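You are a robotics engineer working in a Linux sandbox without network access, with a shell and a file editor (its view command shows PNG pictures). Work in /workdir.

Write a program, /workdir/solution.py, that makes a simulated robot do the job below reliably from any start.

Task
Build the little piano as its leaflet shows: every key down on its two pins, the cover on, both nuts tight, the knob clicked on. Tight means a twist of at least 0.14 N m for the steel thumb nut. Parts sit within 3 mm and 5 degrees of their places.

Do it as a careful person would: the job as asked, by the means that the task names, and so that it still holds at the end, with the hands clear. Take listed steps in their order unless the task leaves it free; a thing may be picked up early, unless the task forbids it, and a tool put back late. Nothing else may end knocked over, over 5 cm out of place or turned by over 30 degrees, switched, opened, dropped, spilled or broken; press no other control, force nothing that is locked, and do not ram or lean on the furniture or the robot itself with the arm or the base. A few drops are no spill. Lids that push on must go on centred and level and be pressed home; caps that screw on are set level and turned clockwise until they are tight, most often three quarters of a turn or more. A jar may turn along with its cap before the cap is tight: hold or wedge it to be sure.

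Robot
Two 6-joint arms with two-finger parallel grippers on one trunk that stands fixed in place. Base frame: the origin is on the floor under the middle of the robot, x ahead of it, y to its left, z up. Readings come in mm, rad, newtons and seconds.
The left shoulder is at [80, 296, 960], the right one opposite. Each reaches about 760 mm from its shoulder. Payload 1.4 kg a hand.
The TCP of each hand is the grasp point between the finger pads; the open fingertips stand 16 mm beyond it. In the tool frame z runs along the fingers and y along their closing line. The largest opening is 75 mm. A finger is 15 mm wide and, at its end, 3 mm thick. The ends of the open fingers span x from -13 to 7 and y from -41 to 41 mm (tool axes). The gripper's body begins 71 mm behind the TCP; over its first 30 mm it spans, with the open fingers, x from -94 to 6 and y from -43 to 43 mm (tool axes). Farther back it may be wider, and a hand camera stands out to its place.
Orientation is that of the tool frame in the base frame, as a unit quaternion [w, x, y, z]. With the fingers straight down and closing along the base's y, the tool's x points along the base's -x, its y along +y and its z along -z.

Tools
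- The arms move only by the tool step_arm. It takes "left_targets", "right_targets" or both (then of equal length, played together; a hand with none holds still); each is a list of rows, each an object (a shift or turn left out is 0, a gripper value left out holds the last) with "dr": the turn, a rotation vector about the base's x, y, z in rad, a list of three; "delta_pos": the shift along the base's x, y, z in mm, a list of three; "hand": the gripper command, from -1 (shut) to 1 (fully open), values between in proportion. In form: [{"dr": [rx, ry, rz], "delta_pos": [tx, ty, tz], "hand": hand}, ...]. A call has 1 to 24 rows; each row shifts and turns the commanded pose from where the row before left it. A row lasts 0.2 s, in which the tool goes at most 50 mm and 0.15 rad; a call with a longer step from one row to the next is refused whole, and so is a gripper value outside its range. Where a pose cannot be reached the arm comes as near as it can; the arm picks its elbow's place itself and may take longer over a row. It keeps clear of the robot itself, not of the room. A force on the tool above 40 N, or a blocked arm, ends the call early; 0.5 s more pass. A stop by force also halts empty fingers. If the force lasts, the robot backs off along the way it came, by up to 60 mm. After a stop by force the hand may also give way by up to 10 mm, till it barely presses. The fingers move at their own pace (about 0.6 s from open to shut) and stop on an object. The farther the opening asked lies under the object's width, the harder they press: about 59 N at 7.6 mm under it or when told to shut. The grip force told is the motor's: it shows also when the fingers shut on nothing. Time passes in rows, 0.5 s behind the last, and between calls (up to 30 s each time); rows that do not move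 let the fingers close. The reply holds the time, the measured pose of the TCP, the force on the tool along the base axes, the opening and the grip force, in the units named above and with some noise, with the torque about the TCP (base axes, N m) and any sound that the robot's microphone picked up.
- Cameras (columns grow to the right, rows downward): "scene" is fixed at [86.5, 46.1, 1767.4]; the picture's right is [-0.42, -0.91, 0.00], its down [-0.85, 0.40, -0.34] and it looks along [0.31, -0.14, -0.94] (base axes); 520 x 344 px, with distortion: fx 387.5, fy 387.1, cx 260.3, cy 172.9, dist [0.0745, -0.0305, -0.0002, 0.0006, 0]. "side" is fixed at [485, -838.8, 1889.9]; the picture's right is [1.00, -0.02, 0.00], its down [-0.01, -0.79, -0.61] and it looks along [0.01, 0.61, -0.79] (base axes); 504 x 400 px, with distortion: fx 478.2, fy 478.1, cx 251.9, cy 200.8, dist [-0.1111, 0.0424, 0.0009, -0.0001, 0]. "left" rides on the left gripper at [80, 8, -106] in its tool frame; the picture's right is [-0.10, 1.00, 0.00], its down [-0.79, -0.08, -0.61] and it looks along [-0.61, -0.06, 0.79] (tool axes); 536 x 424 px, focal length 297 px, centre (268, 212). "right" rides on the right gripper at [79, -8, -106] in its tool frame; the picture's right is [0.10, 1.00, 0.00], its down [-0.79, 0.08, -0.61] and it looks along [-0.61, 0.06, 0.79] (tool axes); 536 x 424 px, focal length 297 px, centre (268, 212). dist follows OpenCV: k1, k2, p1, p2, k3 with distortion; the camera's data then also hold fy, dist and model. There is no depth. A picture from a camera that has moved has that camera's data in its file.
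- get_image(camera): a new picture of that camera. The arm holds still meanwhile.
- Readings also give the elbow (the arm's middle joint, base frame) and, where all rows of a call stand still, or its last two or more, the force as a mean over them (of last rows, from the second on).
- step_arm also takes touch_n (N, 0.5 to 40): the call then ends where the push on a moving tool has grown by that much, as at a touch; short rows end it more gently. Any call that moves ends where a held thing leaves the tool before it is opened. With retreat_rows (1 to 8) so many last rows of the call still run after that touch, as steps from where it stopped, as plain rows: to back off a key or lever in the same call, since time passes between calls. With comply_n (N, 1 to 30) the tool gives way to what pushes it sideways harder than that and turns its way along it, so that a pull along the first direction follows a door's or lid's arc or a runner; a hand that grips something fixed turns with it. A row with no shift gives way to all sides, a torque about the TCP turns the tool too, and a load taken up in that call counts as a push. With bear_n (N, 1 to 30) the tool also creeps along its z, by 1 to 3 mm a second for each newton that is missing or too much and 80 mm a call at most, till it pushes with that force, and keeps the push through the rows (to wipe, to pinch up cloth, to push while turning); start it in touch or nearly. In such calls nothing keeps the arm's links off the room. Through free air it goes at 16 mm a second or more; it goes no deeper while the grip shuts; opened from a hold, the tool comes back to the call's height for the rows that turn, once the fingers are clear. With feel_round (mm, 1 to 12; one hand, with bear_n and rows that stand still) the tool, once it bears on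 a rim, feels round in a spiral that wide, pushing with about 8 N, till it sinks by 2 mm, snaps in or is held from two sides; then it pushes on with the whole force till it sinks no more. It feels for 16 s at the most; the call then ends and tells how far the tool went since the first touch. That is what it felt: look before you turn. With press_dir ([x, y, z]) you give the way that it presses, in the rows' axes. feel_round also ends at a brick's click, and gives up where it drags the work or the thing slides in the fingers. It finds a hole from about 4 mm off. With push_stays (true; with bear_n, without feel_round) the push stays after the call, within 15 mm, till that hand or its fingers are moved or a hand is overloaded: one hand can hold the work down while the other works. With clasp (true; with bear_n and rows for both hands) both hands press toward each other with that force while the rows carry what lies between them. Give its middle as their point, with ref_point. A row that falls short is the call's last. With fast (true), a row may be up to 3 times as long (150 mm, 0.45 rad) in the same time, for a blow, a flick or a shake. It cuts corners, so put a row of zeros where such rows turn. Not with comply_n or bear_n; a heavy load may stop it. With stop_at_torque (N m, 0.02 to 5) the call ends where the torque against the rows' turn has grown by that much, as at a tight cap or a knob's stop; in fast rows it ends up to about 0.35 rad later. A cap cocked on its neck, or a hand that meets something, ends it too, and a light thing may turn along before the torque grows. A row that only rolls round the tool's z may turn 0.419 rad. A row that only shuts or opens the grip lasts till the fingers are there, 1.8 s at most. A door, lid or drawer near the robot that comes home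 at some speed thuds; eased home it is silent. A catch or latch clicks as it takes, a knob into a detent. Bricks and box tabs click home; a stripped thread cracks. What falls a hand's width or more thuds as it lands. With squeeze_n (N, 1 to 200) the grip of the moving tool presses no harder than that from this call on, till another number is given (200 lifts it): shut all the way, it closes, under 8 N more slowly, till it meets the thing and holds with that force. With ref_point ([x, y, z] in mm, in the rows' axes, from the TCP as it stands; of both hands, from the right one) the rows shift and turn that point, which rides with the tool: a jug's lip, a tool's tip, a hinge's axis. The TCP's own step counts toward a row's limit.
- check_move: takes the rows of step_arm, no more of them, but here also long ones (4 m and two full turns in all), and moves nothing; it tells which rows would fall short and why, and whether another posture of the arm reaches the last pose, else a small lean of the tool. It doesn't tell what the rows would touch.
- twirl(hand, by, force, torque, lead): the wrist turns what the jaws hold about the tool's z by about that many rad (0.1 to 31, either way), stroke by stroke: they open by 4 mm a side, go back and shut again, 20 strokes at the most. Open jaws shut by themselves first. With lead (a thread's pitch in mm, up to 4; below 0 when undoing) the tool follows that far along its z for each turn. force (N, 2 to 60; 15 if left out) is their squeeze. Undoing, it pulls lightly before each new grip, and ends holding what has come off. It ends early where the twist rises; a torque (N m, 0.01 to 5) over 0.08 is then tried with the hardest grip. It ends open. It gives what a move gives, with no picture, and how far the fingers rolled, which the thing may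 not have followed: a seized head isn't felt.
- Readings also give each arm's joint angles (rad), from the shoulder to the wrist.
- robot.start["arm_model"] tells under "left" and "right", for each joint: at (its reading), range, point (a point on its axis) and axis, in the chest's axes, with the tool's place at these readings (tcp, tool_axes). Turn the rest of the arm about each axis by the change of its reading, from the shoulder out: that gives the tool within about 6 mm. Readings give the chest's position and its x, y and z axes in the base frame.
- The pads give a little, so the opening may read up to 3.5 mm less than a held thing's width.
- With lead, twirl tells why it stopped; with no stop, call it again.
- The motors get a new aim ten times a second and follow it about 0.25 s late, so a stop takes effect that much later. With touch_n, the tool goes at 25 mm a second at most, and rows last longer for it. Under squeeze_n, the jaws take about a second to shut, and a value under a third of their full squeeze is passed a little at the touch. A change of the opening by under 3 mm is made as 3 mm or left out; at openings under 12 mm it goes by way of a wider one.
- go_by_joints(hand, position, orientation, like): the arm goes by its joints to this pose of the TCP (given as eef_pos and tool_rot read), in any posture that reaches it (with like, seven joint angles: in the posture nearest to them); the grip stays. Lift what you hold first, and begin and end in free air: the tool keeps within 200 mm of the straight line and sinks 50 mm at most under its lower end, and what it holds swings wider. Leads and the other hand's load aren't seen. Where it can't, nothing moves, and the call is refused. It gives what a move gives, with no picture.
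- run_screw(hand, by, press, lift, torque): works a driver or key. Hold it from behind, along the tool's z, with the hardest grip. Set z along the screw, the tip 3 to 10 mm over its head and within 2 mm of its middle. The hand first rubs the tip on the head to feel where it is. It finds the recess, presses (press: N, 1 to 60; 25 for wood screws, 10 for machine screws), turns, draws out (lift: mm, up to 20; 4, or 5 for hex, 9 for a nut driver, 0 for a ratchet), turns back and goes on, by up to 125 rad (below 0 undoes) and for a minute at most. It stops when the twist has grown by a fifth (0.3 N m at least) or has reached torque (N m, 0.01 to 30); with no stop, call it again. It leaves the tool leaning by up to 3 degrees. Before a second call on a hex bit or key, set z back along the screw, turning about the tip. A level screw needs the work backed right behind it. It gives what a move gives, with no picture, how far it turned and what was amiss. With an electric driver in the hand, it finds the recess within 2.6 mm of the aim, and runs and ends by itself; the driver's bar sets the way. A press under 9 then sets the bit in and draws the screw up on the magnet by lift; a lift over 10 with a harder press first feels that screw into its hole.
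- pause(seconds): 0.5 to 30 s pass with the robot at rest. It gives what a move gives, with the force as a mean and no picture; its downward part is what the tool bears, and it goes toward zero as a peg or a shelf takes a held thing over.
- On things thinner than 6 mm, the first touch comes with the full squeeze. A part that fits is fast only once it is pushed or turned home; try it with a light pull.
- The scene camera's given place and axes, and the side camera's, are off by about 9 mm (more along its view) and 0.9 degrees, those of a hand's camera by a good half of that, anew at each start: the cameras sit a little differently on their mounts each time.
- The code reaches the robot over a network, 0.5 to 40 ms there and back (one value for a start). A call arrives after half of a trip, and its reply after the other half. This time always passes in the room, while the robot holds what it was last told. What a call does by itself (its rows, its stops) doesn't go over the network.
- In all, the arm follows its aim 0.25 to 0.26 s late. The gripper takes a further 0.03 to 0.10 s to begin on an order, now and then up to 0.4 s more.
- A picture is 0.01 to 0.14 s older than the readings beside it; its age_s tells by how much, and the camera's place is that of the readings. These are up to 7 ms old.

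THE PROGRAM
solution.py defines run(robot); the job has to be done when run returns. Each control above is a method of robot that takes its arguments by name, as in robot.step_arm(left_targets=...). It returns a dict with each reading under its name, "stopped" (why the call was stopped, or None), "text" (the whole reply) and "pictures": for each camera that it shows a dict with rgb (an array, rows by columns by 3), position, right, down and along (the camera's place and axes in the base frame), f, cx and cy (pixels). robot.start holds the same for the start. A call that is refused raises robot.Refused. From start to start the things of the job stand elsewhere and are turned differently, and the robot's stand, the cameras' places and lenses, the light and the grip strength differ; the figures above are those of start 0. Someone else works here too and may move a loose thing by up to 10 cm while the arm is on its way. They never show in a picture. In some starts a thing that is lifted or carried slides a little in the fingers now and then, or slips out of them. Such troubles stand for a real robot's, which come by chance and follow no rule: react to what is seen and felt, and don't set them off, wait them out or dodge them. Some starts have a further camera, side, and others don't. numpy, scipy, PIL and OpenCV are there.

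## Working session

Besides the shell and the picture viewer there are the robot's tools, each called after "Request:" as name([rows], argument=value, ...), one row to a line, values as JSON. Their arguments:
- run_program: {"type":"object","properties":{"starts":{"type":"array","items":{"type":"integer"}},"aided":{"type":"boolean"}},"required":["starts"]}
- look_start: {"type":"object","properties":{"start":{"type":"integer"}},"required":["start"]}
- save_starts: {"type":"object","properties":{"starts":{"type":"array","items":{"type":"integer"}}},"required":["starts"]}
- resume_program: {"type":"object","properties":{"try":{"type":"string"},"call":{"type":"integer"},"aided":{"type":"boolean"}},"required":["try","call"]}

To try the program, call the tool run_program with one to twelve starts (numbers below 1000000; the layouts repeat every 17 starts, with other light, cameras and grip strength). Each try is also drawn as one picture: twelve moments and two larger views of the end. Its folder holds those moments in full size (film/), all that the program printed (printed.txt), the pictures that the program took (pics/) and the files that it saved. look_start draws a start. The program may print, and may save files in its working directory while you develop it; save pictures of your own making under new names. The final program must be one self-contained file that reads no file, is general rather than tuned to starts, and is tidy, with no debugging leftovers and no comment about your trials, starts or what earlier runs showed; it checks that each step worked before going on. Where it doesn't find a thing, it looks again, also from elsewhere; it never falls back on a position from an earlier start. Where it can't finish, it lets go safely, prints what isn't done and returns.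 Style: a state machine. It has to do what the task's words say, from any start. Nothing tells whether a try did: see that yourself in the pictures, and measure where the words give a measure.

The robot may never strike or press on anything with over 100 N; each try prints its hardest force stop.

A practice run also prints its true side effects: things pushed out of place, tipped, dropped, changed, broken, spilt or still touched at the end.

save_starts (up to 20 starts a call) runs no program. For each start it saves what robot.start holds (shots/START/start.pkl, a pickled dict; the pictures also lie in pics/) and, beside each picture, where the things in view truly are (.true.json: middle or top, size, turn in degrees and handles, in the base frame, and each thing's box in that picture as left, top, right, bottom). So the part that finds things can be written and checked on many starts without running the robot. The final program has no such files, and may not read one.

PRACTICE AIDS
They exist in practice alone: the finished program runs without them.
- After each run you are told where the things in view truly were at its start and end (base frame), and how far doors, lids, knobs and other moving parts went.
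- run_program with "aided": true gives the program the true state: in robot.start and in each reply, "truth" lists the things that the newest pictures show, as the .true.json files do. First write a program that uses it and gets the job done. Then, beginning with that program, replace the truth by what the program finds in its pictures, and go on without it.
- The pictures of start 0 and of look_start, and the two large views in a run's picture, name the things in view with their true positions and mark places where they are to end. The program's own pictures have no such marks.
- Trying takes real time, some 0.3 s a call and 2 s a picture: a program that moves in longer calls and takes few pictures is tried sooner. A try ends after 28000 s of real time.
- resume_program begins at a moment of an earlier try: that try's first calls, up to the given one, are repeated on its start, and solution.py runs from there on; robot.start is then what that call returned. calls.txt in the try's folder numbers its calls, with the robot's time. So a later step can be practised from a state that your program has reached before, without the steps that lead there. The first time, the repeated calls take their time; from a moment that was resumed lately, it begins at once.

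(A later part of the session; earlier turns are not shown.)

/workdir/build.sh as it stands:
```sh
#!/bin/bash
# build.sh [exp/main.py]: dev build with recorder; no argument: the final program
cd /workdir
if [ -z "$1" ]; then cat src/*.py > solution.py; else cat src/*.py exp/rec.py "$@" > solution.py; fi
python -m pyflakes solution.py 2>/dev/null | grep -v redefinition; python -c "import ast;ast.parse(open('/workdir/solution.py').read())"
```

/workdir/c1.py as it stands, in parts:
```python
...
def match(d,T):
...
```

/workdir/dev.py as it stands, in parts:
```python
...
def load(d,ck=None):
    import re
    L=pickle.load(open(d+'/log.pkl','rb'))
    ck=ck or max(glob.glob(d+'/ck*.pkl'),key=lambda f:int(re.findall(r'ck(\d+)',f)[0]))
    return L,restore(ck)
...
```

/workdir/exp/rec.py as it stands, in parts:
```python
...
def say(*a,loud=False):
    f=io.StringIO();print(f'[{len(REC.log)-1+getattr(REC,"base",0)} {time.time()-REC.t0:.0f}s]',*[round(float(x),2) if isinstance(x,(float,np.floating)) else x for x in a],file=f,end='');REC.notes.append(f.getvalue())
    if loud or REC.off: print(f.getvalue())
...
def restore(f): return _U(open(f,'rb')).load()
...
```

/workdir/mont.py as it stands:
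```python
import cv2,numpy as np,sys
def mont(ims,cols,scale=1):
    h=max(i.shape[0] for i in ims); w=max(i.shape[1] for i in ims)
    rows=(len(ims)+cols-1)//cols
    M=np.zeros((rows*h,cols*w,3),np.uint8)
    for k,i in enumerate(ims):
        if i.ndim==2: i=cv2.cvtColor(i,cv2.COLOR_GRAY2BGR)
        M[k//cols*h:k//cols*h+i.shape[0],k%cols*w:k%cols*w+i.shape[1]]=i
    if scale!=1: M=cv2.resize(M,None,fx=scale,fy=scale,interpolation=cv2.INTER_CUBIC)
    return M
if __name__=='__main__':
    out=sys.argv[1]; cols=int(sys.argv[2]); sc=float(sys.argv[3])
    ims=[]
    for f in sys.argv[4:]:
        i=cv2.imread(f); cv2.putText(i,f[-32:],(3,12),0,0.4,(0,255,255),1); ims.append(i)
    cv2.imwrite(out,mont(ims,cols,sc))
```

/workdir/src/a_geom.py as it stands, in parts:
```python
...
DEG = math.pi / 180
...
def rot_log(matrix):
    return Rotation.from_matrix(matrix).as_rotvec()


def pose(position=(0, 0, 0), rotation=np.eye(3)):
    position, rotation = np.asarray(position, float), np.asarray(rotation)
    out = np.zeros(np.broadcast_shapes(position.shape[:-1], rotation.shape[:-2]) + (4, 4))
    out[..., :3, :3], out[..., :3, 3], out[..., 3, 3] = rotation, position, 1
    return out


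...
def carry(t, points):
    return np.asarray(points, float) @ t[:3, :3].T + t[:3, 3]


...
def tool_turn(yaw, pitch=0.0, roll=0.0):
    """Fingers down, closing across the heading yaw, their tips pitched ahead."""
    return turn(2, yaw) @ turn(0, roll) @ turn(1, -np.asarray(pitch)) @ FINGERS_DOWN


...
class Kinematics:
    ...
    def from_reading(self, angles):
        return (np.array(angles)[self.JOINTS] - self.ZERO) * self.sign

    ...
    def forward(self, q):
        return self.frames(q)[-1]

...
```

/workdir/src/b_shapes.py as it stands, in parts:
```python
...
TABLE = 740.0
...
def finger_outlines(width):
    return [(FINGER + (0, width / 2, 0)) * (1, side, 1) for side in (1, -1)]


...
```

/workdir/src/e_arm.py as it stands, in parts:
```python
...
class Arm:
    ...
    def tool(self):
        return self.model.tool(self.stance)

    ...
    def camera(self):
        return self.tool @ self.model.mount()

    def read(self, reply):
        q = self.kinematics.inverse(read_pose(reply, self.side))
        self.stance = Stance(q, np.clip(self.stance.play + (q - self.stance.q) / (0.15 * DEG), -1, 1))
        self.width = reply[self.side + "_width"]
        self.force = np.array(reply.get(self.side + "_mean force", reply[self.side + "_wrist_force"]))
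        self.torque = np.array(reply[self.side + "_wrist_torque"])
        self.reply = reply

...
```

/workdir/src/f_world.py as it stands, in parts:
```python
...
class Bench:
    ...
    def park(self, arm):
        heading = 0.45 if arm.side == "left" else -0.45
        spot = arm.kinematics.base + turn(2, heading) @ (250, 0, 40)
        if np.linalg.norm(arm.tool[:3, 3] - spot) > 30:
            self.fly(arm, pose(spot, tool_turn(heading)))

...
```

Request:
run_program(starts=[16,0,5,1])

```text
start 16: the program ran to its end; ended at 754 s after 505 calls; force stops 0; side effects: none; picture: runs/015_start16/film.png
truly, at the start (base frame, mm): red piano case middle [480.0, -371.0, 766.0], turned -88.0 degrees; white piano key middle [373.0, -670.0, 746.0], turned 91.0 degrees; white piano key middle [279.0, -303.0, 746.0], turned -82.0 degrees; white piano key middle [215.0, -651.0, 746.0], turned 100.0 degrees; white piano key middle [274.0, -190.0, 746.0], turned -98.0 degrees; white piano key middle [250.0, -421.0, 746.0], turned -90.0 degrees; white piano key middle [250.0, -525.0, 746.0], turned -90.0 degrees; white piano key middle [289.0, -246.0, 746.0], turned 77.0 degrees; white piano key middle [319.0, -367.0, 746.0], turned -92.0 degrees; black piano key middle [519.0, -168.0, 750.0], turned -105.0 degrees; black piano key middle [442.0, -189.0, 750.0], turned 8.0 degrees; black piano key middle [551.0, -96.0, 750.0], turned 64.0 degrees; black piano key middle [257.0, -35.0, 750.0], turned -122.0 degrees; black piano key middle [272.0, -132.0, 750.0], turned -94.0 degrees; grey key cover middle [415.0, -600.0, 747.0], turned 0.0 degrees; steel thumb nut middle [235.0, -591.0, 747.0], turned 52.0 degrees
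truly, at the end (base frame, mm): red piano case middle [480.0, -371.0, 766.0], turned -88.0 degrees; white piano key middle [478.0, -367.0, 760.0], turned -88.0 degrees; white piano key middle [480.0, -388.0, 760.0], turned -89.0 degrees; white piano key middle [479.0, -346.0, 760.0], turned -88.0 degrees; white piano key middle [477.0, -305.0, 760.0], turned -88.0 degrees; white piano key middle [484.0, -414.0, 774.0], turned -88.0 degrees; white piano key middle [478.0, -325.0, 760.0], turned -88.0 degrees; white piano key middle [289.0, -246.0, 746.0], turned 77.0 degrees; white piano key middle [319.0, -367.0, 746.0], turned -92.0 degrees; black piano key middle [519.0, -168.0, 750.0], turned -105.0 degrees; black piano key middle [442.0, -189.0, 750.0], turned 8.0 degrees; black piano key middle [551.0, -96.0, 750.0], turned 64.0 degrees; black piano key middle [257.0, -35.0, 750.0], turned -122.0 degrees; black piano key middle [272.0, -132.0, 750.0], turned -94.0 degrees; grey key cover middle [415.0, -600.0, 747.0], turned 0.0 degrees; steel thumb nut middle [235.0, -591.0, 747.0], turned 52.0 degrees
[465 768s] TROUBLE FERRY 6 the fingers did not get down beside the white key E/B
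[474 778s] TROUBLE FERRY 6 the fingers did not get down beside the white key E/B
[483 788s] TROUBLE FERRY 6 the fingers did not get down beside the white key E/B
[500 803s] TROUBLE FERRY 6 the fingers did not get down beside the white key E/B
[505 810s] TROUBLE FERRY 6 the fingers did not get down beside the white key E/B
the fingers did not get down beside the white key E/B
[505 810s] END count 6 troubles 5

start 0: the program ran to its end; ended at 1174 s after 844 calls; force stops 0; side effects: none; picture: runs/015_start0/film.png
truly, at the start (base frame, mm): red piano case middle [548.0, 106.0, 766.0], turned -46.0 degrees; white piano key middle [655.0, -247.0, 746.0], turned -32.0 degrees; white piano key middle [362.0, 8.0, 746.0], turned -46.0 degrees; white piano key middle [450.0, -24.0, 746.0], turned -43.0 degrees; white piano key middle [273.0, 53.0, 746.0], turned -48.0 degrees; white piano key middle [632.0, -36.0, 746.0], turned 126.0 degrees; white piano key middle [766.0, -120.0, 746.0], turned -74.0 degrees; white piano key middle [322.0, 30.0, 746.0], turned -52.0 degrees; white piano key middle [388.0, -32.0, 746.0], turned -45.0 degrees; black piano key middle [469.0, 240.0, 750.0], turned -44.0 degrees; black piano key middle [239.0, 271.0, 750.0], turned -55.0 degrees; black piano key middle [197.0, 113.0, 750.0], turned 42.0 degrees; black piano key middle [333.0, 317.0, 750.0], turned 157.0 degrees; black piano key middle [498.0, -52.0, 750.0], turned -75.0 degrees; grey key cover middle [621.0, -140.0, 747.0], turned 48.0 degrees; steel thumb nut middle [521.0, -104.0, 747.0], turned -130.0 degrees
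truly, at the end (base frame, mm): red piano case middle [548.0, 106.0, 766.0], turned -47.0 degrees; white piano key middle [545.0, 108.0, 760.0], turned -46.0 degrees; white piano key middle [516.0, 139.0, 760.0], turned -47.0 degrees; white piano key middle [588.0, 63.0, 760.0], turned -47.0 degrees; white piano key middle [501.0, 154.0, 760.0], turned -46.0 degrees; white piano key middle [560.0, 93.0, 760.0], turned -46.0 degrees; white piano key middle [574.0, 78.0, 760.0], turned -46.0 degrees; white piano key middle [530.0, 124.0, 760.0], turned -47.0 degrees; white piano key middle [602.0, 48.0, 760.0], turned -47.0 degrees; black piano key middle [522.0, 158.0, 764.0], turned -47.0 degrees; black piano key middle [239.0, 271.0, 750.0], turned -55.0 degrees; black piano key middle [197.0, 113.0, 750.0], turned 42.0 degrees; black piano key middle [565.0, 113.0, 764.0], turned -46.0 degrees; black piano key middle [536.0, 144.0, 764.0], turned -47.0 degrees; grey key cover middle [621.0, -140.0, 747.0], turned 48.0 degrees; steel thumb nut middle [521.0, -104.0, 747.0], turned -130.0 degrees
[239 494s] TROUBLE MOUNT 3 the fingers did not get down beside the white key C/F
[291 560s] TROUBLE FERRY 4 the fingers did not get down beside the white key D/G/A
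[744 1291s] TROUBLE MOUNT 11 the fingers did not get down beside the black key
[794 1326s] TROUBLE MOUNT 11 the fingers did not get down beside the black key
[844 1361s] TROUBLE MOUNT 11 the fingers did not get down beside the black key
the fingers did not get down beside the black key
[844 1361s] END count 11 troubles 5

start 5: the program ran to its end; ended at 656 s after 215 calls; force stops 0; side effects: none; picture: runs/015_start5/film.png
truly, at the start (base frame, mm): red piano case middle [534.0, 134.0, 766.0], turned -55.0 degrees; white piano key middle [422.0, -64.0, 746.0], turned -47.0 degrees; white piano key middle [304.0, 94.0, 746.0], turned 136.0 degrees; white piano key middle [508.0, -136.0, 746.0], turned -60.0 degrees; white piano key middle [256.0, 115.0, 746.0], turned -43.0 degrees; white piano key middle [419.0, -6.0, 746.0], turned -41.0 degrees; white piano key middle [630.0, -152.0, 746.0], turned -75.0 degrees; white piano key middle [270.0, -28.0, 746.0], turned 43.0 degrees; white piano key middle [359.0, 32.0, 746.0], turned -59.0 degrees; black piano key middle [376.0, 356.0, 750.0], turned 28.0 degrees; black piano key middle [354.0, 307.0, 750.0], turned 49.0 degrees; black piano key middle [204.0, 210.0, 750.0], turned 120.0 degrees; black piano key middle [396.0, 258.0, 750.0], turned -47.0 degrees; black piano key middle [275.0, 210.0, 750.0], turned -30.0 degrees; grey key cover middle [725.0, 33.0, 747.0], turned 54.0 degrees; steel thumb nut middle [455.0, -98.0, 747.0], turned 32.0 degrees
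truly, at the end (base frame, mm): red piano case middle [534.0, 134.0, 766.0], turned -55.0 degrees; white piano key middle [422.0, -64.0, 746.0], turned -47.0 degrees; white piano key middle [382.0, 101.0, 746.0], turned 131.0 degrees; white piano key middle [508.0, -136.0, 746.0], turned -60.0 degrees; white piano key middle [256.0, 115.0, 746.0], turned -43.0 degrees; white piano key middle [419.0, -6.0, 746.0], turned -41.0 degrees; white piano key middle [630.0, -152.0, 746.0], turned -75.0 degrees; white piano key middle [270.0, -28.0, 746.0], turned 43.0 degrees; white piano key middle [359.0, 32.0, 746.0], turned -59.0 degrees; black piano key middle [376.0, 356.0, 750.0], turned 28.0 degrees; black piano key middle [354.0, 307.0, 750.0], turned 49.0 degrees; black piano key middle [204.0, 210.0, 750.0], turned 120.0 degrees; black piano key middle [396.0, 258.0, 750.0], turned -47.0 degrees; black piano key middle [275.0, 210.0, 750.0], turned -30.0 degrees; grey key cover middle [725.0, 33.0, 747.0], turned 54.0 degrees; steel thumb nut middle [455.0, -98.0, 747.0], turned 32.0 degrees
[170 598s] TROUBLE MOUNT 0 the fingers did not get down beside the white key C/F
[181 609s] TROUBLE MOUNT 0 the fingers did not get down beside the white key C/F
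[192 619s] TROUBLE MOUNT 0 the fingers did not get down beside the white key C/F
[204 630s] TROUBLE MOUNT 0 the fingers did not get down beside the white key C/F
[215 640s] TROUBLE MOUNT 0 the fingers did not get down beside the white key C/F
the fingers did not get down beside the white key C/F
[215 640s] END count 0 troubles 5

start 1: the program ran to its end; ended at 1567 s after 1015 calls; force stops 0; side effects: none; picture: runs/015_start1/film.png
truly, at the start (base frame, mm): red piano case middle [508.0, -53.0, 766.0], turned -89.0 degrees; white piano key middle [400.0, -234.0, 746.0], turned 98.0 degrees; white piano key middle [362.0, 50.0, 746.0], turned -91.0 degrees; white piano key middle [331.0, -349.0, 746.0], turned -136.0 degrees; white piano key middle [350.0, 142.0, 746.0], turned -93.0 degrees; white piano key middle [361.0, -101.0, 746.0], turned -89.0 degrees; white piano key middle [278.0, -218.0, 746.0], turned -165.0 degrees; white piano key middle [362.0, 100.0, 746.0], turned -88.0 degrees; white piano key middle [358.0, -9.0, 746.0], turned -82.0 degrees; black piano key middle [552.0, 212.0, 750.0], turned -170.0 degrees; black piano key middle [618.0, 152.0, 750.0], turned 175.0 degrees; black piano key middle [464.0, 224.0, 750.0], turned 12.0 degrees; black piano key middle [496.0, 313.0, 750.0], turned 93.0 degrees; black piano key middle [350.0, 213.0, 750.0], turned -25.0 degrees; grey key cover middle [575.0, -310.0, 747.0], turned -54.0 degrees; steel thumb nut middle [273.0, 79.0, 747.0], turned -95.0 degrees
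truly, at the end (base frame, mm): red piano case middle [508.0, -53.0, 766.0], turned -89.0 degrees; white piano key middle [507.0, -49.0, 760.0], turned -89.0 degrees; white piano key middle [506.0, -7.0, 760.0], turned -90.0 degrees; white piano key middle [509.0, -112.0, 760.0], turned -88.0 degrees; white piano key middle [505.0, 15.0, 760.0], turned -89.0 degrees; white piano key middle [508.0, -70.0, 760.0], turned -89.0 degrees; white piano key middle [508.0, -91.0, 760.0], turned -89.0 degrees; white piano key middle [507.0, -27.0, 760.0], turned -90.0 degrees; white piano key middle [509.0, -133.0, 760.0], turned -89.0 degrees; black piano key middle [524.0, 5.0, 764.0], turned -90.0 degrees; black piano key middle [582.0, 163.0, 745.0], turned -11.0 degrees; black piano key middle [526.0, -59.0, 764.0], turned -89.0 degrees; black piano key middle [526.0, -80.0, 764.0], turned -89.0 degrees; black piano key middle [525.0, -17.0, 764.0], turned -90.0 degrees; grey key cover middle [575.0, -310.0, 747.0], turned -54.0 degrees; steel thumb nut middle [273.0, 79.0, 747.0], turned -95.0 degrees
[911 1523s] TROUBLE FETCH 12 the black key is not where it was
[1012 1809s] TROUBLE CHOOSE 12 no black key was found
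[1013 1810s] TROUBLE CHOOSE 12 no black key was found
[1014 1810s] TROUBLE CHOOSE 12 no black key was found
[1015 1811s] TROUBLE CHOOSE 12 no black key was found
no black key was found
[1015 1811s] END count 12 troubles 5
```

```bash
cd /workdir; grep -v "held\|== ck" runs/015_start16/notes.txt | cut -c1-130 | sed 's/ [0-9]*s\]/]/; s/  */ /g' | head -40; echo; grep  "height\|measure" runs/015_start0/notes.txt runs/015_start1/notes.txt -h | cut -c1-130 | sed 's/ [0-9]*s\]/]/; s/  */ /g' | paste - - ; grep -h "FETCH\|pulled\|survey\|calib" runs/015_start[015]/notes.txt | cut -c1-150
```

```text
[46] calibrated True left [ 0.2 0.6 0.5 -0.5 -0.3 -1.4]
[65] calibrated True right [-0.3 -1.4 0.2 6.6 0.2 -3.9]
[89] survey True [] 17
[90] MOUNT white key C/F [ 262. -188.] -98 R at [ -3. -42. 18.] yaw 90 tilt 0 
[104] grasp w 13.3 off [ 0.5 -0.3 0. ]
[126] height [-0.4 0.4 9.3 0.1 0.1 0.1] [ 0.3 -0. -1.8]
[130] measure [ 0.3 -1.5 2. 0.2 -0.1 0.1]
[131] MOUNT white key D/G/A [ 233. -524.] -91 R at [ -0. -44. 19.] yaw 90 tilt 12 
[145] grasp w 7.8 off [-1.4 -0.7 0. ]
[171] height [-0.5 0.5 11.3 0. -0.1 0. ] [-0.4 -0.1 -7.2]
[175] measure [ 0.1 0.3 0.1 0.4 -0.2 1.8]
[176] MOUNT white key E/B [ 196. -649.] 99 R at [ 3. -44. 19.] yaw 90 tilt 12 
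[195] grasp w 13.3 off [0.1 0.4 0.2]
[226] height [ 0.2 0.4 11.3 -0.2 -0.1 0.1] [ 0.2 -2. -7.5]
[230] measure [ 0.6 0.2 9.2 -1.5 0.3 -0. ]
[231] FERRY white key C/F [ 355. -669.] 90 R at [ -3. -40. 19.] yaw -90 tilt 12 [ 196. -524.]
[244] grasp w 13.3 off [-0. -0.8 0.7]
[264] laid
[265] MOUNT white key C/F [ 196. -524.] 124 R at [ -3. -44. 19.] yaw 90 tilt 12 
[281] grasp w 13.3 off [1. 0.1 0.2]
[307] height [ 0. 0.3 19.2 -0. -0. 0.2] [ 1.9 -1.8 -7.7]
[330] height [ 0.2 0.7 19.4 0.2 -0.1 -0.1] [-2.8 -1.7 -7.2]
[352] height [ 0.4 0.3 16.7 0.2 0.1 0.2] [-0.6 -2.2 -7.6]
[373] height [-0.4 -0.5 9.6 0.1 -0.1 0. ] [-0.2 -0.2 0.5]
[377] measure [-0.3 0.2 -0.6 0.9 -0. -0.2]
[378] MOUNT white key D/G/A [ 266. -301.] -83 R at [ 0. -42. 18.] yaw 90 tilt 0 
[393] grasp w 7.8 off [ 0.2 0.6 -0.1]
[416] height [ 0.4 0.5 9.3 -0.5 -0. -0.2] [-0.4 -1.5 -0.9]
[420] measure [ 0.5 0.2 0. 0.4 0.1 -0. ]
[421] MOUNT white key D/G/A [ 235. -419.] -91 R at [ -0. -40. 18.] yaw 90 tilt 15 
[437] grasp w 7.8 off [0.7 1.2 0.1]
[446] height [-1.8 -8.5 10. 0.5 -0.5 -0.1] [-20.3 6.1 19.8]
[450] measure None
[451] FERRY white key E/B [ 277. -244.] 76 R at [ 3. -40. 19.] yaw -90 tilt 12 [ 286. -244.]
[465] TROUBLE FERRY 6 the fingers did not get down beside the white key E/B
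[466] FERRY white key E/B [ 277. -244.] 76 R at [ 3. -40. 19.] yaw -90 tilt 12 [ 317. -237.]
[474] TROUBLE FERRY 6 the fingers did not get down beside the white key E/B
[475] FERRY white key E/B [ 277. -244.] 76 R at [ 3. -40. 19.] yaw -90 tilt 12 [ 270. -249.]
[483] TROUBLE FERRY 6 the fingers did not get down beside the white key E/B
[484] FERRY white key E/B [ 277. -244.] 76 R at [ 3. -40. 19.] yaw -90 tilt 12 [ 338. -254.]

[139] height [ 0.7 0.4 10.2 -0.3 -0.1 -0.3] [-0. 0.3 -2.5]	[143] measure [-0. -0.5 0.8 -0.2 -0. 0.3]
[180] height [-0.2 0.2 8.6 0.2 -0.2 0.2] [-0.3 -0.5 -0.2]	[184] measure [-0.3 0.4 -0. 0.4 0.1 0.3]
[226] height [ 0. 0.5 7.5 0.4 -0.3 0. ] [0.6 0.6 1. ]	[230] measure [ 0. -0.3 0.7 -0.2 -0.1 0.2]
[277] height [-0.4 1. 9.1 0.8 -0. 0.1] [-1.6 -1.1 -5. ]	[281] measure [ 0.4 -0.4 0.5 0.2 0. 0.5]
[373] height [ 0.9 0.5 9.4 0.3 0.2 -0. ] [ 2.2 -0.5 -0.2]	[377] measure [ 0.2 0.4 0.2 0.4 -0. 0.4]
[461] height [ 0.6 0.2 10.3 0.1 0.2 -0.1] [ 0. -0.5 -1.7]	[465] measure [ 0. -0.1 0.1 -0.3 0.1 0.9]
[506] height [-0.2 0.6 11.5 -0.1 -0.1 -0. ] [-1.2 2.8 -7.6]	[510] measure [ 0.4 -0.4 8.7 -2.5 0.8 -0.1]
[554] height [ 0.6 0.3 12.4 0.3 0.1 -0. ] [-1.9 -1.7 -7.1]	[558] measure [ 0.5 0.2 10.3 -0.8 0.8 0.6]
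[599] height [ 0.9 1.7 7.7 -0.8 0.1 -0.4] [ 0.8 -0.6 -1.2]	[603] measure [ 0.6 -0.3 -1.9 -1. 0.2 0.3]
[643] height [ 0.5 0.1 12.7 1.4 -0. 0.4] [ 0.4 1.5 -8.2]	[647] measure None
[687] height [ 0.1 -0.7 6. -1. -0.1 0.4] [ 1.1 -0.6 -1.6]	[691] measure [-0.4 0.3 0. -0.4 -0.1 0.2]
[135] height [ 0.1 0.9 9.1 -0.1 -0.1 -0.1] [ 0.4 0.3 -2.4]	[139] measure [-0.2 -0.5 0.2 0.3 0. -0.5]
[175] height [ 0.3 0.3 9.4 -0.3 0.2 -0.3] [ 1.1 -0.6 -2.9]	[179] measure [ 0. -0.1 0.3 0.2 -0. -0.1]
[223] height [-0.3 0.8 9.4 -0.1 0.3 -0.2] [-0.1 0.1 -2.3]	[227] measure [-0.3 -0.2 0.5 -0.1 -0.2 0.1]
[316] height [-0.2 -0.3 7.7 0.3 0.3 0. ] [-0.7 0.2 -0.7]	[320] measure [ 0. -0.3 0.3 0.3 0.2 -0.2]
[362] height [-0.2 -0.2 9.4 -0.2 0.2 -0. ] [ 0.3 -0.4 -1. ]	[366] measure [ 0.5 -0.3 0.4 -0. 0.2 0.1]
[411] height [-0.5 0.2 11. -0.1 -0.2 0.1] [-1.1 1.7 -7.7]	[415] measure [ 0.1 -0.1 0.3 0.1 0. 1.8]
[458] height [-0.3 0.1 11.6 -0.3 -0.2 0.1] [ 0.4 0.2 -7.7]	[462] measure [ 0.9 -0.1 10.3 -1.3 0.3 0.1]
[498] height [ 0.3 0.7 20.4 0.3 0.1 0.1] [-0.5 0.1 -8. ]	[516] height [ 0.1 0.7 17.3 0.1 -0.1 0.1] [-1.1 0.1 -8.2]
[535] height [ 0.3 0.6 17.5 0.4 0.3 0.1] [-1.5 -2.1 -8.2]	[553] height [-0.9 0.3 20.5 -0.1 -0. 0.1] [-1.8 -0.3 -7.6]
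[573] height [-0.2 1.9 20.9 0.5 0. -0.1] [-2.7 -1.5 -7.6]	[597] height [ 0.2 -0.3 11.9 0.2 0.1 -0. ] [-1.5 0.6 -7.4]
[601] measure [-0. 0.1 0. 0.4 0.2 -0.6]	[648] height [ 0.3 0. 12.6 1.3 -0. -0.2] [ 0.6 0.2 -7.9]
[652] measure [ 1. -0.2 -1.7 -1.1 -0. -1. ]	[695] height [ 0.4 0.1 12.5 1.2 -0.4 0.3] [-1.1 -1. -8.2]
[699] measure [ 0.1 -0.2 -1.6 -1.2 -0.1 -0.3]	[777] height [ 0.5 1.1 8.5 -1. -0. 0.2] [ 0.5 -1.1 -0.8]
[781] measure None	[868] height [-0.2 2. 8.4 -0.6 0.2 0.1] [ 0.4 -0. -1.3]
[872] measure None	
[24 67s] calibrated True left [-1.3 -0.9  0.2 -0.9  2.6 -0.2]
[46 122s] calibrated True right [-1.2  0.2 -0.   3.9 -0.  -3. ]
[97 317s] survey True [] 17
[26 68s] calibrated True left [ 0.3  0.5 -0.4  3.5 -0.8 -1.3]
[50 127s] calibrated True right [ 1.2  0.3 -0.1 -2.3 -1.  -0.9]
[91 282s] survey True [] 17
[873 1478s] FETCH black key [615. 161.] 176 L at [  3. -50.  35.] yaw 173 tilt 35 [-75.  27.   0.]
[911 1523s] TROUBLE FETCH 12 the black key is not where it was
[1011 1808s] survey False ['black key'] 16
[24 65s] calibrated True left [-0.   0.1  0.5 -0.7 -1.4 -3.1]
[51 132s] calibrated True right [ 0.1 -0.9  0.5  0.6 -1.1 -1.2]
[155 578s] survey False ['white key E/B'] 16
```

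```bash
cd /workdir && cat > tr.py <<'EOF'
# tr.py run lo hi : per call true-ish tool position, commanded shift, force
from dev import *
import re
d=glob.glob('runs/'+sys.argv[1]+'*')[0];lo,hi=int(sys.argv[2]),int(sys.argv[3]);L=pickle.load(open(d+'/log.pkl','rb'))
base=int(re.findall(r'\[(\d+)',open(d+'/notes.txt').read())[0]) if L[0][2]['time_s']>.01 else 0
cks=sorted((int(re.findall(r'ck(\d+)',f)[0]),f) for f in glob.glob(d+'/ck*.pkl'));f=([f for n,f in cks if n>=hi] or [cks[-1][1]])[0];m=restore(f);b=m.bench
for i in range(lo,hi+1):
    n,kw,o=L[i-base]
    if n=='get_image' or isinstance(o,str): print(i,n,o if isinstance(o,str) else '');continue
    side=kw.get('hand') or ('left' if 'left_targets' in kw else 'right');a=b.arms[side=='right'];a.read(o);rows=kw.get(side+'_targets',[])
    s=np.sum([r['delta_pos'] for r in rows],0) if rows else n
    tip=carry(a.tool,np.vstack([x[2:5] for x in finger_outlines(a.width)]))[:,2].min()-TABLE
    print(i,side[0],len(rows),np.round(s,1) if rows else n,a.tool[:3,3].round(1),'tip',round(tip,1),'w',a.width,'F',a.force.round(0),o['stopped'] or '')
EOF
python tr.py 015_start5 160 170; python tr.py 015_start16 458 465
```

```text
160 l 4 [ -0.1  -0.2 -16.4] [249.6 109.9 801.5] tip 47.2 w 29.1 F [ 0. -0.  1.] 
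161 get_image 
162 l 7 [ -0.1   0.2 -20.6] [249.9 109.7 780.8] tip 26.5 w 29.1 F [ 0. -0.  1.] 
163 get_image 
164 l 2 [-0.   0.9 -4. ] [249.3 110.4 777.2] tip 22.9 w 29.1 F [1. 0. 1.] 
165 l 2 [ 0.3  0.5 -4. ] [249.8 110.3 773. ] tip 18.7 w 29.1 F [ 1. -0. -0.] 
166 l 2 [ 0.1  0.6 -3.5] [249.4 112.  769.3] tip 15.0 w 29.1 F [-2.  3.  1.] 
167 l 2 [ 0.3 -0.2 -2.5] [250.3 111.3 767.2] tip 12.9 w 29.1 F [ 1.  1. -0.] 
168 l 2 [-0.1  0.1 -2. ] [250.3 111.3 767.2] tip 12.9 w 29.1 F [0. 0. 0.] 
169 l 2 [-0.1  0.1 -2. ] [250.3 111.3 767.2] tip 12.9 w 29.1 F [-0.  0.  0.] 
170 l 2 [-0.1  0.1 -2. ] [250.3 111.3 767.2] tip 12.9 w 29.1 F [-1. -0.  0.] 
458 r 2 [ 1.5 -1.  -4. ] [ 275.4 -240.1  773.3] tip 19.0 w 28.2 F [ 0.  1. -0.] 
459 r 2 [ 1.3 -0.7 -3.6] [ 278.2 -240.6  770.4] tip 16.1 w 28.2 F [-0. -0.  1.] 
460 r 2 [-0.2 -0.3 -2.8] [ 278.  -240.4  769.6] tip 15.3 w 28.2 F [-0. -0.  1.] 
461 r 2 [-0.  -0.4 -2.6] [ 277.9 -240.5  769.6] tip 15.3 w 28.2 F [0. 0. 0.] 
462 r 2 [ 0.  -0.3 -2.6] [ 277.9 -240.5  769.6] tip 15.3 w 28.2 F [0. 1. 1.] 
463 r 2 [ 0.  -0.3 -2.6] [ 277.9 -240.5  769.6] tip 15.3 w 28.2 F [-0.  0.  0.] 
464 r 2 [ 0.  -0.3 -2.6] [ 277.9 -240.4  769.7] tip 15.4 w 28.2 F [0. 1. 1.] 
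465 r 2 [ 0.  -0.4 -2.6] [ 277.8 -240.4  769.6] tip 15.3 w 28.2 F [ 0. -1.  0.] 
```

```bash
cd /workdir && python - <<'EOF'
from dev import *
for d,ii,side in (('015_start5',(165,166,167,168,170),'left'),('015_start16',(459,460,461,465,439,440,441,442,443,444,445),'right')):
    L=pickle.load(open(f'runs/{d}/log.pkl','rb'));K=Kinematics(L[0][2]['arm_model'][side],L[0][2]['chest position'])
    print((K.limits.T/DEG).round())
    for i in ii:
        o=L[i][2]
        if L[i][0]!='step_arm': continue
        print(i,(K.from_reading(o[side+'_joint angles'])/DEG).round(1),o[side+'_eef_pos'],o[side+'_wrist_force'],o[side+'_elbow'],o['stopped'])
    print(L[ii[3]][2]['text'][:700])
EOF
python tr.py 015_start16 438 447; python tr.py 015_start1 440 458;python tr.py 015_start1 486 497
```

```text
[[-173.  -88.  -62. -178.  -88. -118.]
 [ 148.  118.   85.   -2.   88.  118.]]
165 [-42.7  18.2  44.4 -62.8  12.5  92.1] [254.5, 110.9, 775.2] [0.6, -0.4, -0.1] [134.8, 231.2, 1211.1] None
166 [-43.   18.9  44.6 -63.4  13.   92.3] [253.5, 112.0, 771.4] [-2.1, 2.7, 1.3] [137.1, 227.9, 1209.9] None
167 [-42.8  19.3  44.6 -64.   13.   92.2] [254.9, 111.9, 769.3] [0.6, 1.3, -0.1] [139.0, 227.1, 1209.1] None
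168 [-42.8  19.3  44.6 -64.   13.   92.2] [254.9, 111.9, 769.3] [0.1, 0.2, 0.2] [139.0, 227.1, 1209.1] None
170 [-42.8  19.4  44.6 -64.   13.   92.2] [254.9, 111.9, 769.3] [-0.7, -0.4, 0.0] [139.0, 227.1, 1209.1] None
time_s: 604.6
left_eef_pos: [254.9, 111.9, 769.3]
left_tool_rot: [0.105, -0.415, 0.903, 0.043]
left_wrist_force: [0.1, 0.2, 0.2]
left_wrist_torque: [0.03, 0.02, 0.0]
left_width: 29.1
left_finger_force: 0.0
left_joint angles: [0.747, 0.337, 0.0, 2.349, 0.454, 1.798, 1.609]
left_elbow: [139.0, 227.1, 1209.1]
right_eef_pos: [292.4, -409.0, 999.4]
right_tool_rot: [0.006, 0.215, 0.977, 0.006]
right_wrist_force: [1.8, 0.1, 0.4]
right_wrist_torque: [-0.03, 0.0, -0.04]
right_width: 4.4
right_finger_force: 0.0
right_joint angles: [-0.445, 0.101, 0.0, 1.639, 1.391, 1.557, -0.012]
right_elbow: [102.0, -320.3, 1223.0]
left joints allow a turn about the tool's z of: [0.0, -0.349]
chest position: [0.0, -0
[[-148.  -88.  -62. -178.  -88. -118.]
 [ 173.  118.   85.   -2.   88.  118.]]
459 [ 15.3   8.3  58.2 -82.7  -5.8 -23.8] [290.7, -236.3, 777.6] [-0.4, -0.1, 1.0] [116.2, -285.1, 1220.9] None
460 [ 15.4   8.5  58.3 -82.9  -5.8 -23.8] [290.3, -235.7, 776.8] [-0.4, -0.1, 1.0] [117.1, -284.0, 1221.0] None
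461 [ 15.4   8.5  58.3 -82.9  -5.8 -23.8] [290.2, -235.7, 776.8] [0.0, 0.2, 0.5] [117.1, -284.0, 1221.0] None
465 [ 15.4   8.5  58.3 -82.9  -5.8 -23.8] [290.1, -235.8, 776.7] [0.0, -1.0, 0.3] [117.1, -284.0, 1221.0] None
440 [-12.3  67.4 -48.5 -16.6  -5.   16.5] [507.0, -425.0, 802.5] [-9.6, 2.3, -2.4] [317.9, -355.9, 1062.1] None
441 [-12.3  67.3 -49.3 -16.8  -4.7  16.6] [511.3, -425.0, 805.3] [-4.0, 0.0, -1.3] [317.9, -355.9, 1062.1] None
443 [-12.1  70.1 -55.4 -20.   -4.9  16.4] [543.8, -431.3, 804.6] [-13.0, 2.5, 2.3] [322.2, -356.0, 1050.0] None
445 [-12.2  68.5 -44.7 -16.2  -4.5  16.6] [485.1, -417.8, 781.6] [2.6, -0.6, -0.8] [320.0, -356.2, 1057.1] None
time_s: 709.3
left_eef_pos: [281.9, 406.1, 1003.0]
left_tool_rot: [0.001, -0.233, 0.972, 0.005]
left_wrist_force: [0.2, 0.1, -0.7]
left_wrist_torque: [0.01, 0.0, 0.04]
left_width: 75.1
left_finger_force: 0.0
left_joint angles: [-0.445, 0.066, 0.0, 1.665, 1.407, 1.58, 0.028]
left_elbow: [93.9, 316.0, 1222.9]
right_eef_pos: [290.1, -235.8, 776.7]
right_tool_rot: [0.148, 0.08, 0.986, 0.0]
right_wrist_force: [0.0, -1.0, 0.3]
right_wrist_torque: [0.01, 0.01, -0.02]
right_width: 28.2
right_finger_force: 0.0
right_joint angles: [0.269, 0.148, 0.0, 2.588, 0.124, 1.672, 0.415]
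right_elbow: [117.1, -284.0, 1221.0]
right joints allow a turn about the tool's z of: [1.745, 0.0]
chest position: [-0.0, 0.1
438 r 7 [ 0.3 -0.4 23.5] [ 234.6 -418.5  777.5] tip 24.3 w 7.8 F [-0.  0. -1.] 
439 get_image 
440 r 24 [233.4  16.7  40.2] [ 494.5 -420.1  799.5] tip 46.7 w 7.8 F [-10.   2.  -2.] 
441 r 3 [ 0. -0. -4.] [ 498.5 -420.   801.8] tip 49.1 w 7.8 F [-6.  1. -2.] 
442 get_image 
443 r 11 [  1.1   1.  -11.4] [ 529.9 -426.2  798.2] tip 44.7 w 7.8 F [-14.   3.   2.] 
444 get_image 
445 r 2 [-23.8   6.   -1.9] [ 473.4 -412.4  780.8] tip 27.7 w 7.8 F [ 3. -1. -1.] 
446 get_image 
447 r 2 [0 0 0] [ 473.2 -413.3  794. ] tip 40.7 w 15.0 F [ 5. -1.  0.] 
440 r 2 [ 0.5  0.2 -1.5] [ 504.  -107.5  796.1] tip 41.8 w 13.5 F [0. 0. 1.] 
441 r 2 [ 0.4  0.2 -1.2] [ 503.9 -107.6  793.8] tip 39.5 w 13.5 F [-1. -1. -1.] 
442 r 2 [ 0.5  0.2 -0.3] [ 504.1 -107.5  793.5] tip 39.2 w 13.5 F [-2. -0. -0.] 
443 r 2 [ 0.4  0.2 -0.3] [ 504.3 -107.4  793.1] tip 38.8 w 13.5 F [-1.  0. -0.] 
444 r 2 [ 0.3  0.1 -0.3] [ 504.6 -107.3  792.9] tip 38.7 w 13.5 F [-2. -1.  1.] 
445 r 2 [ 0.2  0.1 -1.2] [ 505.1 -107.1  792.4] tip 38.2 w 13.5 F [-4. -1.  0.] 
446 r 2 [-0.1 -0.  -1.2] [ 505.6 -106.8  790.9] tip 36.6 w 13.5 F [-0.  1.  0.] 
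447 r 2 [-0.1 -0.  -2. ] [ 505.6 -106.9  789.5] tip 35.2 w 13.5 F [ 1. -0. -0.] 
448 r 2 [-0.1 -0.  -1.6] [ 505.6 -106.8  788.4] tip 34.2 w 13.5 F [0. 0. 0.] 
449 r 2 [-0.1 -0.  -1.3] [ 505.6 -106.8  788. ] tip 33.7 w 13.5 F [-0. -0. -1.] 
450 r 2 [-0.1 -0.  -1.2] [ 505.5 -106.8  786.6] tip 32.4 w 13.5 F [-1. -1.  0.] 
451 r 2 [-0.1 -0.  -1.2] [ 505.5 -106.8  785.8] tip 31.6 w 13.5 F [ 0. -0.  1.] 
452 r 2 [-0.1 -0.  -1.2] [ 505.5 -106.8  785.3] tip 31.1 w 13.5 F [-0.  0.  1.] 
453 r 2 [-0.1 -0.  -1.2] [ 505.6 -106.8  785.1] tip 30.9 w 13.5 F [ 1. -1.  3.] 
454 r 2 [-0.1 -0.  -1.2] [ 505.6 -106.8  785.1] tip 30.9 w 13.5 F [ 1. -0.  2.] 
455 r 2 [-0.1 -0.  -1.2] [ 505.5 -106.8  784.6] tip 30.4 w 13.5 F [-0. -1.  5.] 
456 r 2 [-0.1 -0.  -1.2] [ 505.6 -106.8  784.9] tip 30.7 w 13.5 F [ 0. -0.  3.] 
457 r 2 [-0.1 -0.  -1.2] [ 505.6 -106.8  784.9] tip 30.7 w 13.5 F [-0. -0.  3.] 
458 get_image 
486 r 2 [ 0.3 -0.2 -2.6] [ 507.3 -126.2  797.9] tip 43.5 w 19.3 F [ 0. -0.  1.] 
487 r 2 [ 0.   0.  -1.8] [ 507.8 -126.1  796.3] tip 42.0 w 19.3 F [0. 0. 1.] 
488 r 2 [-0.2 -0.1 -1.4] [ 507.8 -126.2  795.5] tip 41.2 w 19.3 F [-1. -0. -0.] 
489 r 2 [-0.2 -0.  -1.2] [ 507.5 -126.   793.9] tip 39.6 w 19.3 F [-0. -1.  2.] 
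490 r 2 [-0.1  0.  -1.2] [ 507.5 -126.   793.9] tip 39.6 w 19.3 F [1. 0. 2.] 
491 r 2 [-0.1  0.1 -1.2] [ 507.4 -125.8  793.7] tip 39.4 w 19.3 F [1. 1. 2.] 
492 r 2 [-0.1  0.  -1.2] [ 507.2 -125.9  793.3] tip 39.0 w 19.3 F [0. 0. 2.] 
493 r 2 [-0.   0.1 -1.2] [ 507.2 -126.1  793.2] tip 38.9 w 19.3 F [ 1. -1.  1.] 
494 r 2 [-0.   0.2 -1.2] [ 507.2 -126.1  793. ] tip 38.6 w 19.3 F [0. 0. 2.] 
495 r 2 [-0.   0.2 -1.2] [ 507.3 -126.   792.9] tip 38.5 w 19.3 F [1. 1. 2.] 
496 r 2 [-0.   0.2 -1.2] [ 507.3 -126.   792.7] tip 38.3 w 19.3 F [0. 1. 4.] 
497 r 2 [-0.1  0.2 -1.2] [ 507.3 -126.   792.6] tip 38.2 w 19.3 F [-0. -0.  4.] 
```

```bash
cd /workdir && python - <<'EOF'
from dev import *
import re,collections
C=collections.Counter();ex={}
for s in (16,0,5,1):
    L=pickle.load(open(f'runs/015_start{s}/log.pkl','rb'))
    for i,(n,kw,o) in enumerate(L):
        if n=='step_arm' and not isinstance(o,str):
            for l in o['text'].split('\n'):
                if not re.match(r'(left_|right_|time_s|chest)',l):
                    k=re.sub(r'[-\d.]+','#',l);C[k]+=1;ex.setdefault(k,[]).append((s,i,l))
    if s==16:
        print([k for k in L[440][2] if k not in('text',)])
        for i in (440,443): print(np.cumsum([r['delta_pos'] for r in L[i][1]['right_targets']],0).round().T)
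        m=restore(glob.glob('runs/015_start16/ck421_*')[0]);a=m.bench.arms[1]
        for i in range(423,441):
            if L[i][0]=='step_arm': a.read(L[i][2]);print(i,np.sum([r['delta_pos'] for r in L[i][1]['right_targets']],0).round(1),L[i][2]['right_eef_pos'],a.camera[:3,3].round())
for k,c in C.items(): print(c,k,ex[k][:3] if c<30 else '')
EOF
```

```text
['stopped', 'time_s', 'left_eef_pos', 'left_tool_rot', 'left_wrist_force', 'left_wrist_torque', 'left_width', 'left_finger_force', 'left_joint angles', 'left_elbow', 'right_eef_pos', 'right_tool_rot', 'right_wrist_force', 'right_wrist_torque', 'right_width', 'right_finger_force', 'right_joint angles', 'right_elbow', "right joints allow a turn about the tool's z of", 'chest position', 'chest axes', 'pictures']
[[ -2.  -2.  -2.   1.  10.  24.  42.  62.  85. 108. 131. 152. 172. 189. 203. 214. 223. 229. 232. 233. 233. 233. 233. 233.]
 [  1.   1.   2.   1.  -1.  -4.  -7. -10. -12. -14. -13. -12.  -9.  -5.   0.   5.  10.  13.  16.  17.  17.  17.  17.  17.]
 [ 19.  44.  57.  57.  59.  61.  64.  67.  69.  71.  72.  71.  70.  68.  66.  63.  60.  58.  57.  56.  52.  48.  44.  40.]]
[[ 21.  19.  16.  14.  11.   9.   6.   4.   1.   1.   1.]
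 [ -5.  -5.  -4.  -3.  -2.  -1.  -1.   0.   1.   1.   1.]
 [-10. -10. -10. -10. -11. -11. -11. -11. -11. -11. -11.]]
424 [ -1.4  -1.  -19.8] [244.7, -432.1, 774.9] [ 186. -419.  898.]
426 [ 0.  -0.5 -4. ] [243.5, -432.9, 770.4] [ 185. -420.  894.]
427 [ 0.6 -0.1 -3.5] [244.2, -433.0, 768.3] [ 186. -420.  891.]
428 [ 0.3  0.  -2.9] [244.7, -433.2, 764.8] [ 186. -421.  888.]
429 [ 0.   0.1 -2.1] [244.8, -433.2, 761.8] [ 186. -421.  885.]
430 [-0.   0.1 -1.3] [244.2, -433.0, 761.4] [ 186. -420.  884.]
431 [ 0.3 -0.  -1.3] [243.4, -432.3, 759.1] [ 185. -420.  882.]
432 [ 0.7 -0.3 -0.4] [243.4, -432.5, 759.0] [ 185. -420.  882.]
433 [ 0.7 -0.2 -0.4] [245.3, -433.3, 758.3] [ 187. -421.  882.]
434 [-0.1  0.2 -1.3] [246.1, -432.8, 757.4] [ 187. -421.  881.]
435 [-0.4  0.2 -0.4] [245.8, -433.7, 757.7] [ 187. -421.  881.]
436 [-0.5  0.3 -0.4] [246.0, -433.7, 756.7] [ 187. -421.  880.]
437 [0 0 0] [246.1, -433.6, 756.6] [ 187. -421.  880.]
438 [ 0.3 -0.4 23.5] [244.0, -432.7, 775.9] [ 187. -421.  899.]
440 [233.4  16.7  40.2] [507.0, -425.0, 802.5] [ 433. -418.  917.]
753 left joints allow a turn about the tool's z of: [#, #] 
1315 right joints allow a turn about the tool's z of: [#, #] 
127 right hand out of reach, approached as far as the arm can: row # (row #: the arm would meet the robot's body; short by # mm and # rad) 
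```

View /workdir/start0/pics/000_side.png

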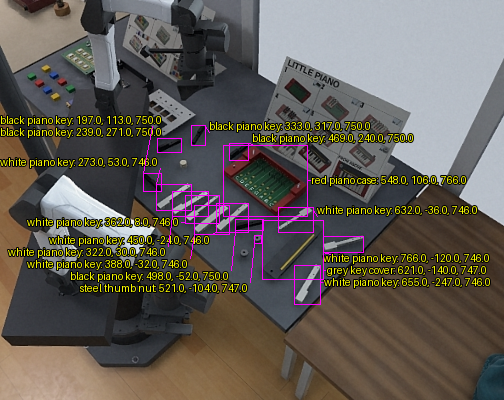

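```bash
cd /workdir && python - <<'EOF'
from dev import *
for d in sorted(glob.glob('runs/01[45]*')):
    L=pickle.load(open(f'{d}/log.pkl','rb'));out=[]
    for side in('left','right'):
        K=Kinematics(L[0][2]['arm_model'][side],L[0][2]['chest position'])
        Q=[(*(K.from_reading(o[side+'_joint angles'])/DEG)[3:],o[side+'_wrist_force'][0]) for n,k,o in L if n=='step_arm' and side+'_targets' in k]
        Q=np.array(Q);out.append(Q[np.argsort(-Q[:,0])[:3]].round().tolist())
    print(d[5:],*out)
EOF
cat > exp/probe.py <<'EOF'
def main(robot):
    b=Bench(robot);out=[];rng=np.random.default_rng(1)
    for a in b.arms: b.park(a)
    for a in b.arms:
        K=a.kinematics;cur=K.forward(a.aim);sg=1 if a.side=='left' else -1
        for k in range(110):
            y=sg*rng.uniform(-60,680);z=rng.choice([757,757,780,800,840,880]);x0=400
            h=math.atan2(y-K.base[1],200);R=tool_turn(h+rng.uniform(-1.7,1.7),rng.choice([-15,0,0,12,24,35])*DEG)
            P=[pose((x,y,z),R) for x in np.r_[x0,np.arange(340,120,-10)]];P=[cur]+P
            rows=[{'delta_pos':(q[:3,3]-p[:3,3]).tolist(),'dr':rot_log(q[:3,:3]@p[:3,:3].T).tolist()} for p,q in zip(P,P[1:])]
            try: o=robot.check_move(**{a.side+'_targets':rows});out.append((a.side,P[1:],o['text']))
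            except robot.Refused as e: say(e)
    pickle.dump(out,open('probe.pkl','wb'));print(out[0][2][:600])
EOF
./build.sh exp/probe.py
```

```text
014_start0 [[-8.0, -2.0, -0.0, 1.0], [-8.0, -1.0, -1.0, 3.0], [-8.0, -3.0, 0.0, 1.0]] [[-10.0, -0.0, 0.0, -0.0], [-13.0, -1.0, 3.0, 1.0], [-13.0, -0.0, 3.0, -0.0]]
014_start1 [[-8.0, -1.0, -5.0, -7.0], [-10.0, 0.0, 0.0, 0.0], [-11.0, 15.0, -6.0, 0.0]] [[-7.0, 0.0, 0.0, -0.0], [-7.0, 1.0, 1.0, 1.0], [-7.0, 1.0, 1.0, -0.0]]
014_start16 [[-10.0, 0.0, 2.0, -0.0], [-10.0, 0.0, 2.0, 1.0], [-10.0, 0.0, 0.0, 1.0]] [[-10.0, -0.0, 0.0, -1.0], [-12.0, -13.0, 8.0, 0.0], [-13.0, 4.0, -22.0, 2.0]]
014_start5 [[-9.0, 1.0, 3.0, -0.0], [-9.0, 1.0, 3.0, -1.0], [-9.0, 2.0, 3.0, 1.0]] [[-10.0, 1.0, 2.0, 1.0], [-10.0, 1.0, 1.0, 1.0], [-10.0, 1.0, 1.0, 2.0]]
015_start0 [[-8.0, -2.0, 0.0, 1.0], [-8.0, -2.0, -0.0, 0.0], [-8.0, -2.0, -0.0, -0.0]] [[-10.0, -0.0, 0.0, -0.0], [-12.0, -0.0, 3.0, 1.0], [-12.0, -0.0, 3.0, 2.0]]
015_start1 [[-7.0, -1.0, -5.0, -7.0], [-10.0, 0.0, -0.0, 0.0], [-10.0, 14.0, -6.0, -1.0]] [[-7.0, 1.0, 1.0, -0.0], [-7.0, 0.0, 1.0, -1.0], [-7.0, 1.0, 0.0, 1.0]]
015_start16 [[-10.0, 1.0, 2.0, -2.0], [-10.0, 0.0, 2.0, -0.0], [-10.0, 0.0, 0.0, 1.0]] [[-10.0, -0.0, 0.0, -1.0], [-11.0, -13.0, 29.0, 1.0], [-15.0, -5.0, 17.0, 8.0]]
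015_start5 [[-9.0, 1.0, 4.0, 1.0], [-9.0, 2.0, 4.0, 1.0], [-9.0, 2.0, 4.0, 1.0]] [[-10.0, 1.0, 1.0, 1.0], [-10.0, 1.0, 0.0, 2.0], [-10.0, 1.0, 1.0, 0.0]]
```

Request:
run_program(starts=[16])

```text
start 16: the program ran to its end; ended at 17 s after 223 calls; force stops 0; side effects: none; picture: runs/016_start16/film.png
truly, at the start (base frame, mm): red piano case middle [480.0, -371.0, 766.0], turned -88.0 degrees; white piano key middle [373.0, -670.0, 746.0], turned 91.0 degrees; white piano key middle [279.0, -303.0, 746.0], turned -82.0 degrees; white piano key middle [215.0, -651.0, 746.0], turned 100.0 degrees; white piano key middle [274.0, -190.0, 746.0], turned -98.0 degrees; white piano key middle [250.0, -421.0, 746.0], turned -90.0 degrees; white piano key middle [250.0, -525.0, 746.0], turned -90.0 degrees; white piano key middle [289.0, -246.0, 746.0], turned 77.0 degrees; white piano key middle [319.0, -367.0, 746.0], turned -92.0 degrees; black piano key middle [519.0, -168.0, 750.0], turned -105.0 degrees; black piano key middle [442.0, -189.0, 750.0], turned 8.0 degrees; black piano key middle [551.0, -96.0, 750.0], turned 64.0 degrees; black piano key middle [257.0, -35.0, 750.0], turned -122.0 degrees; black piano key middle [272.0, -132.0, 750.0], turned -94.0 degrees; grey key cover middle [415.0, -600.0, 747.0], turned 0.0 degrees; steel thumb nut middle [235.0, -591.0, 747.0], turned 52.0 degrees
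truly, at the end (base frame, mm): red piano case middle [480.0, -371.0, 766.0], turned -88.0 degrees; white piano key middle [373.0, -670.0, 746.0], turned 91.0 degrees; white piano key middle [279.0, -303.0, 746.0], turned -82.0 degrees; white piano key middle [215.0, -651.0, 746.0], turned 100.0 degrees; white piano key middle [274.0, -190.0, 746.0], turned -98.0 degrees; white piano key middle [250.0, -421.0, 746.0], turned -90.0 degrees; white piano key middle [250.0, -525.0, 746.0], turned -90.0 degrees; white piano key middle [289.0, -246.0, 746.0], turned 77.0 degrees; white piano key middle [319.0, -367.0, 746.0], turned -92.0 degrees; black piano key middle [519.0, -168.0, 750.0], turned -105.0 degrees; black piano key middle [442.0, -189.0, 750.0], turned 8.0 degrees; black piano key middle [551.0, -96.0, 750.0], turned 64.0 degrees; black piano key middle [257.0, -35.0, 750.0], turned -122.0 degrees; black piano key middle [272.0, -132.0, 750.0], turned -94.0 degrees; grey key cover middle [415.0, -600.0, 747.0], turned 0.0 degrees; steel thumb nut middle [235.0, -591.0, 747.0], turned 52.0 degrees
left hand would fall short: row 15, 16, 17, 18, 19, 20, 21, 22, 23 (row 15: the arm would meet the robot's body; short by 9.0 mm and 0.0 rad; no clear posture reaches the last pose from here)
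```

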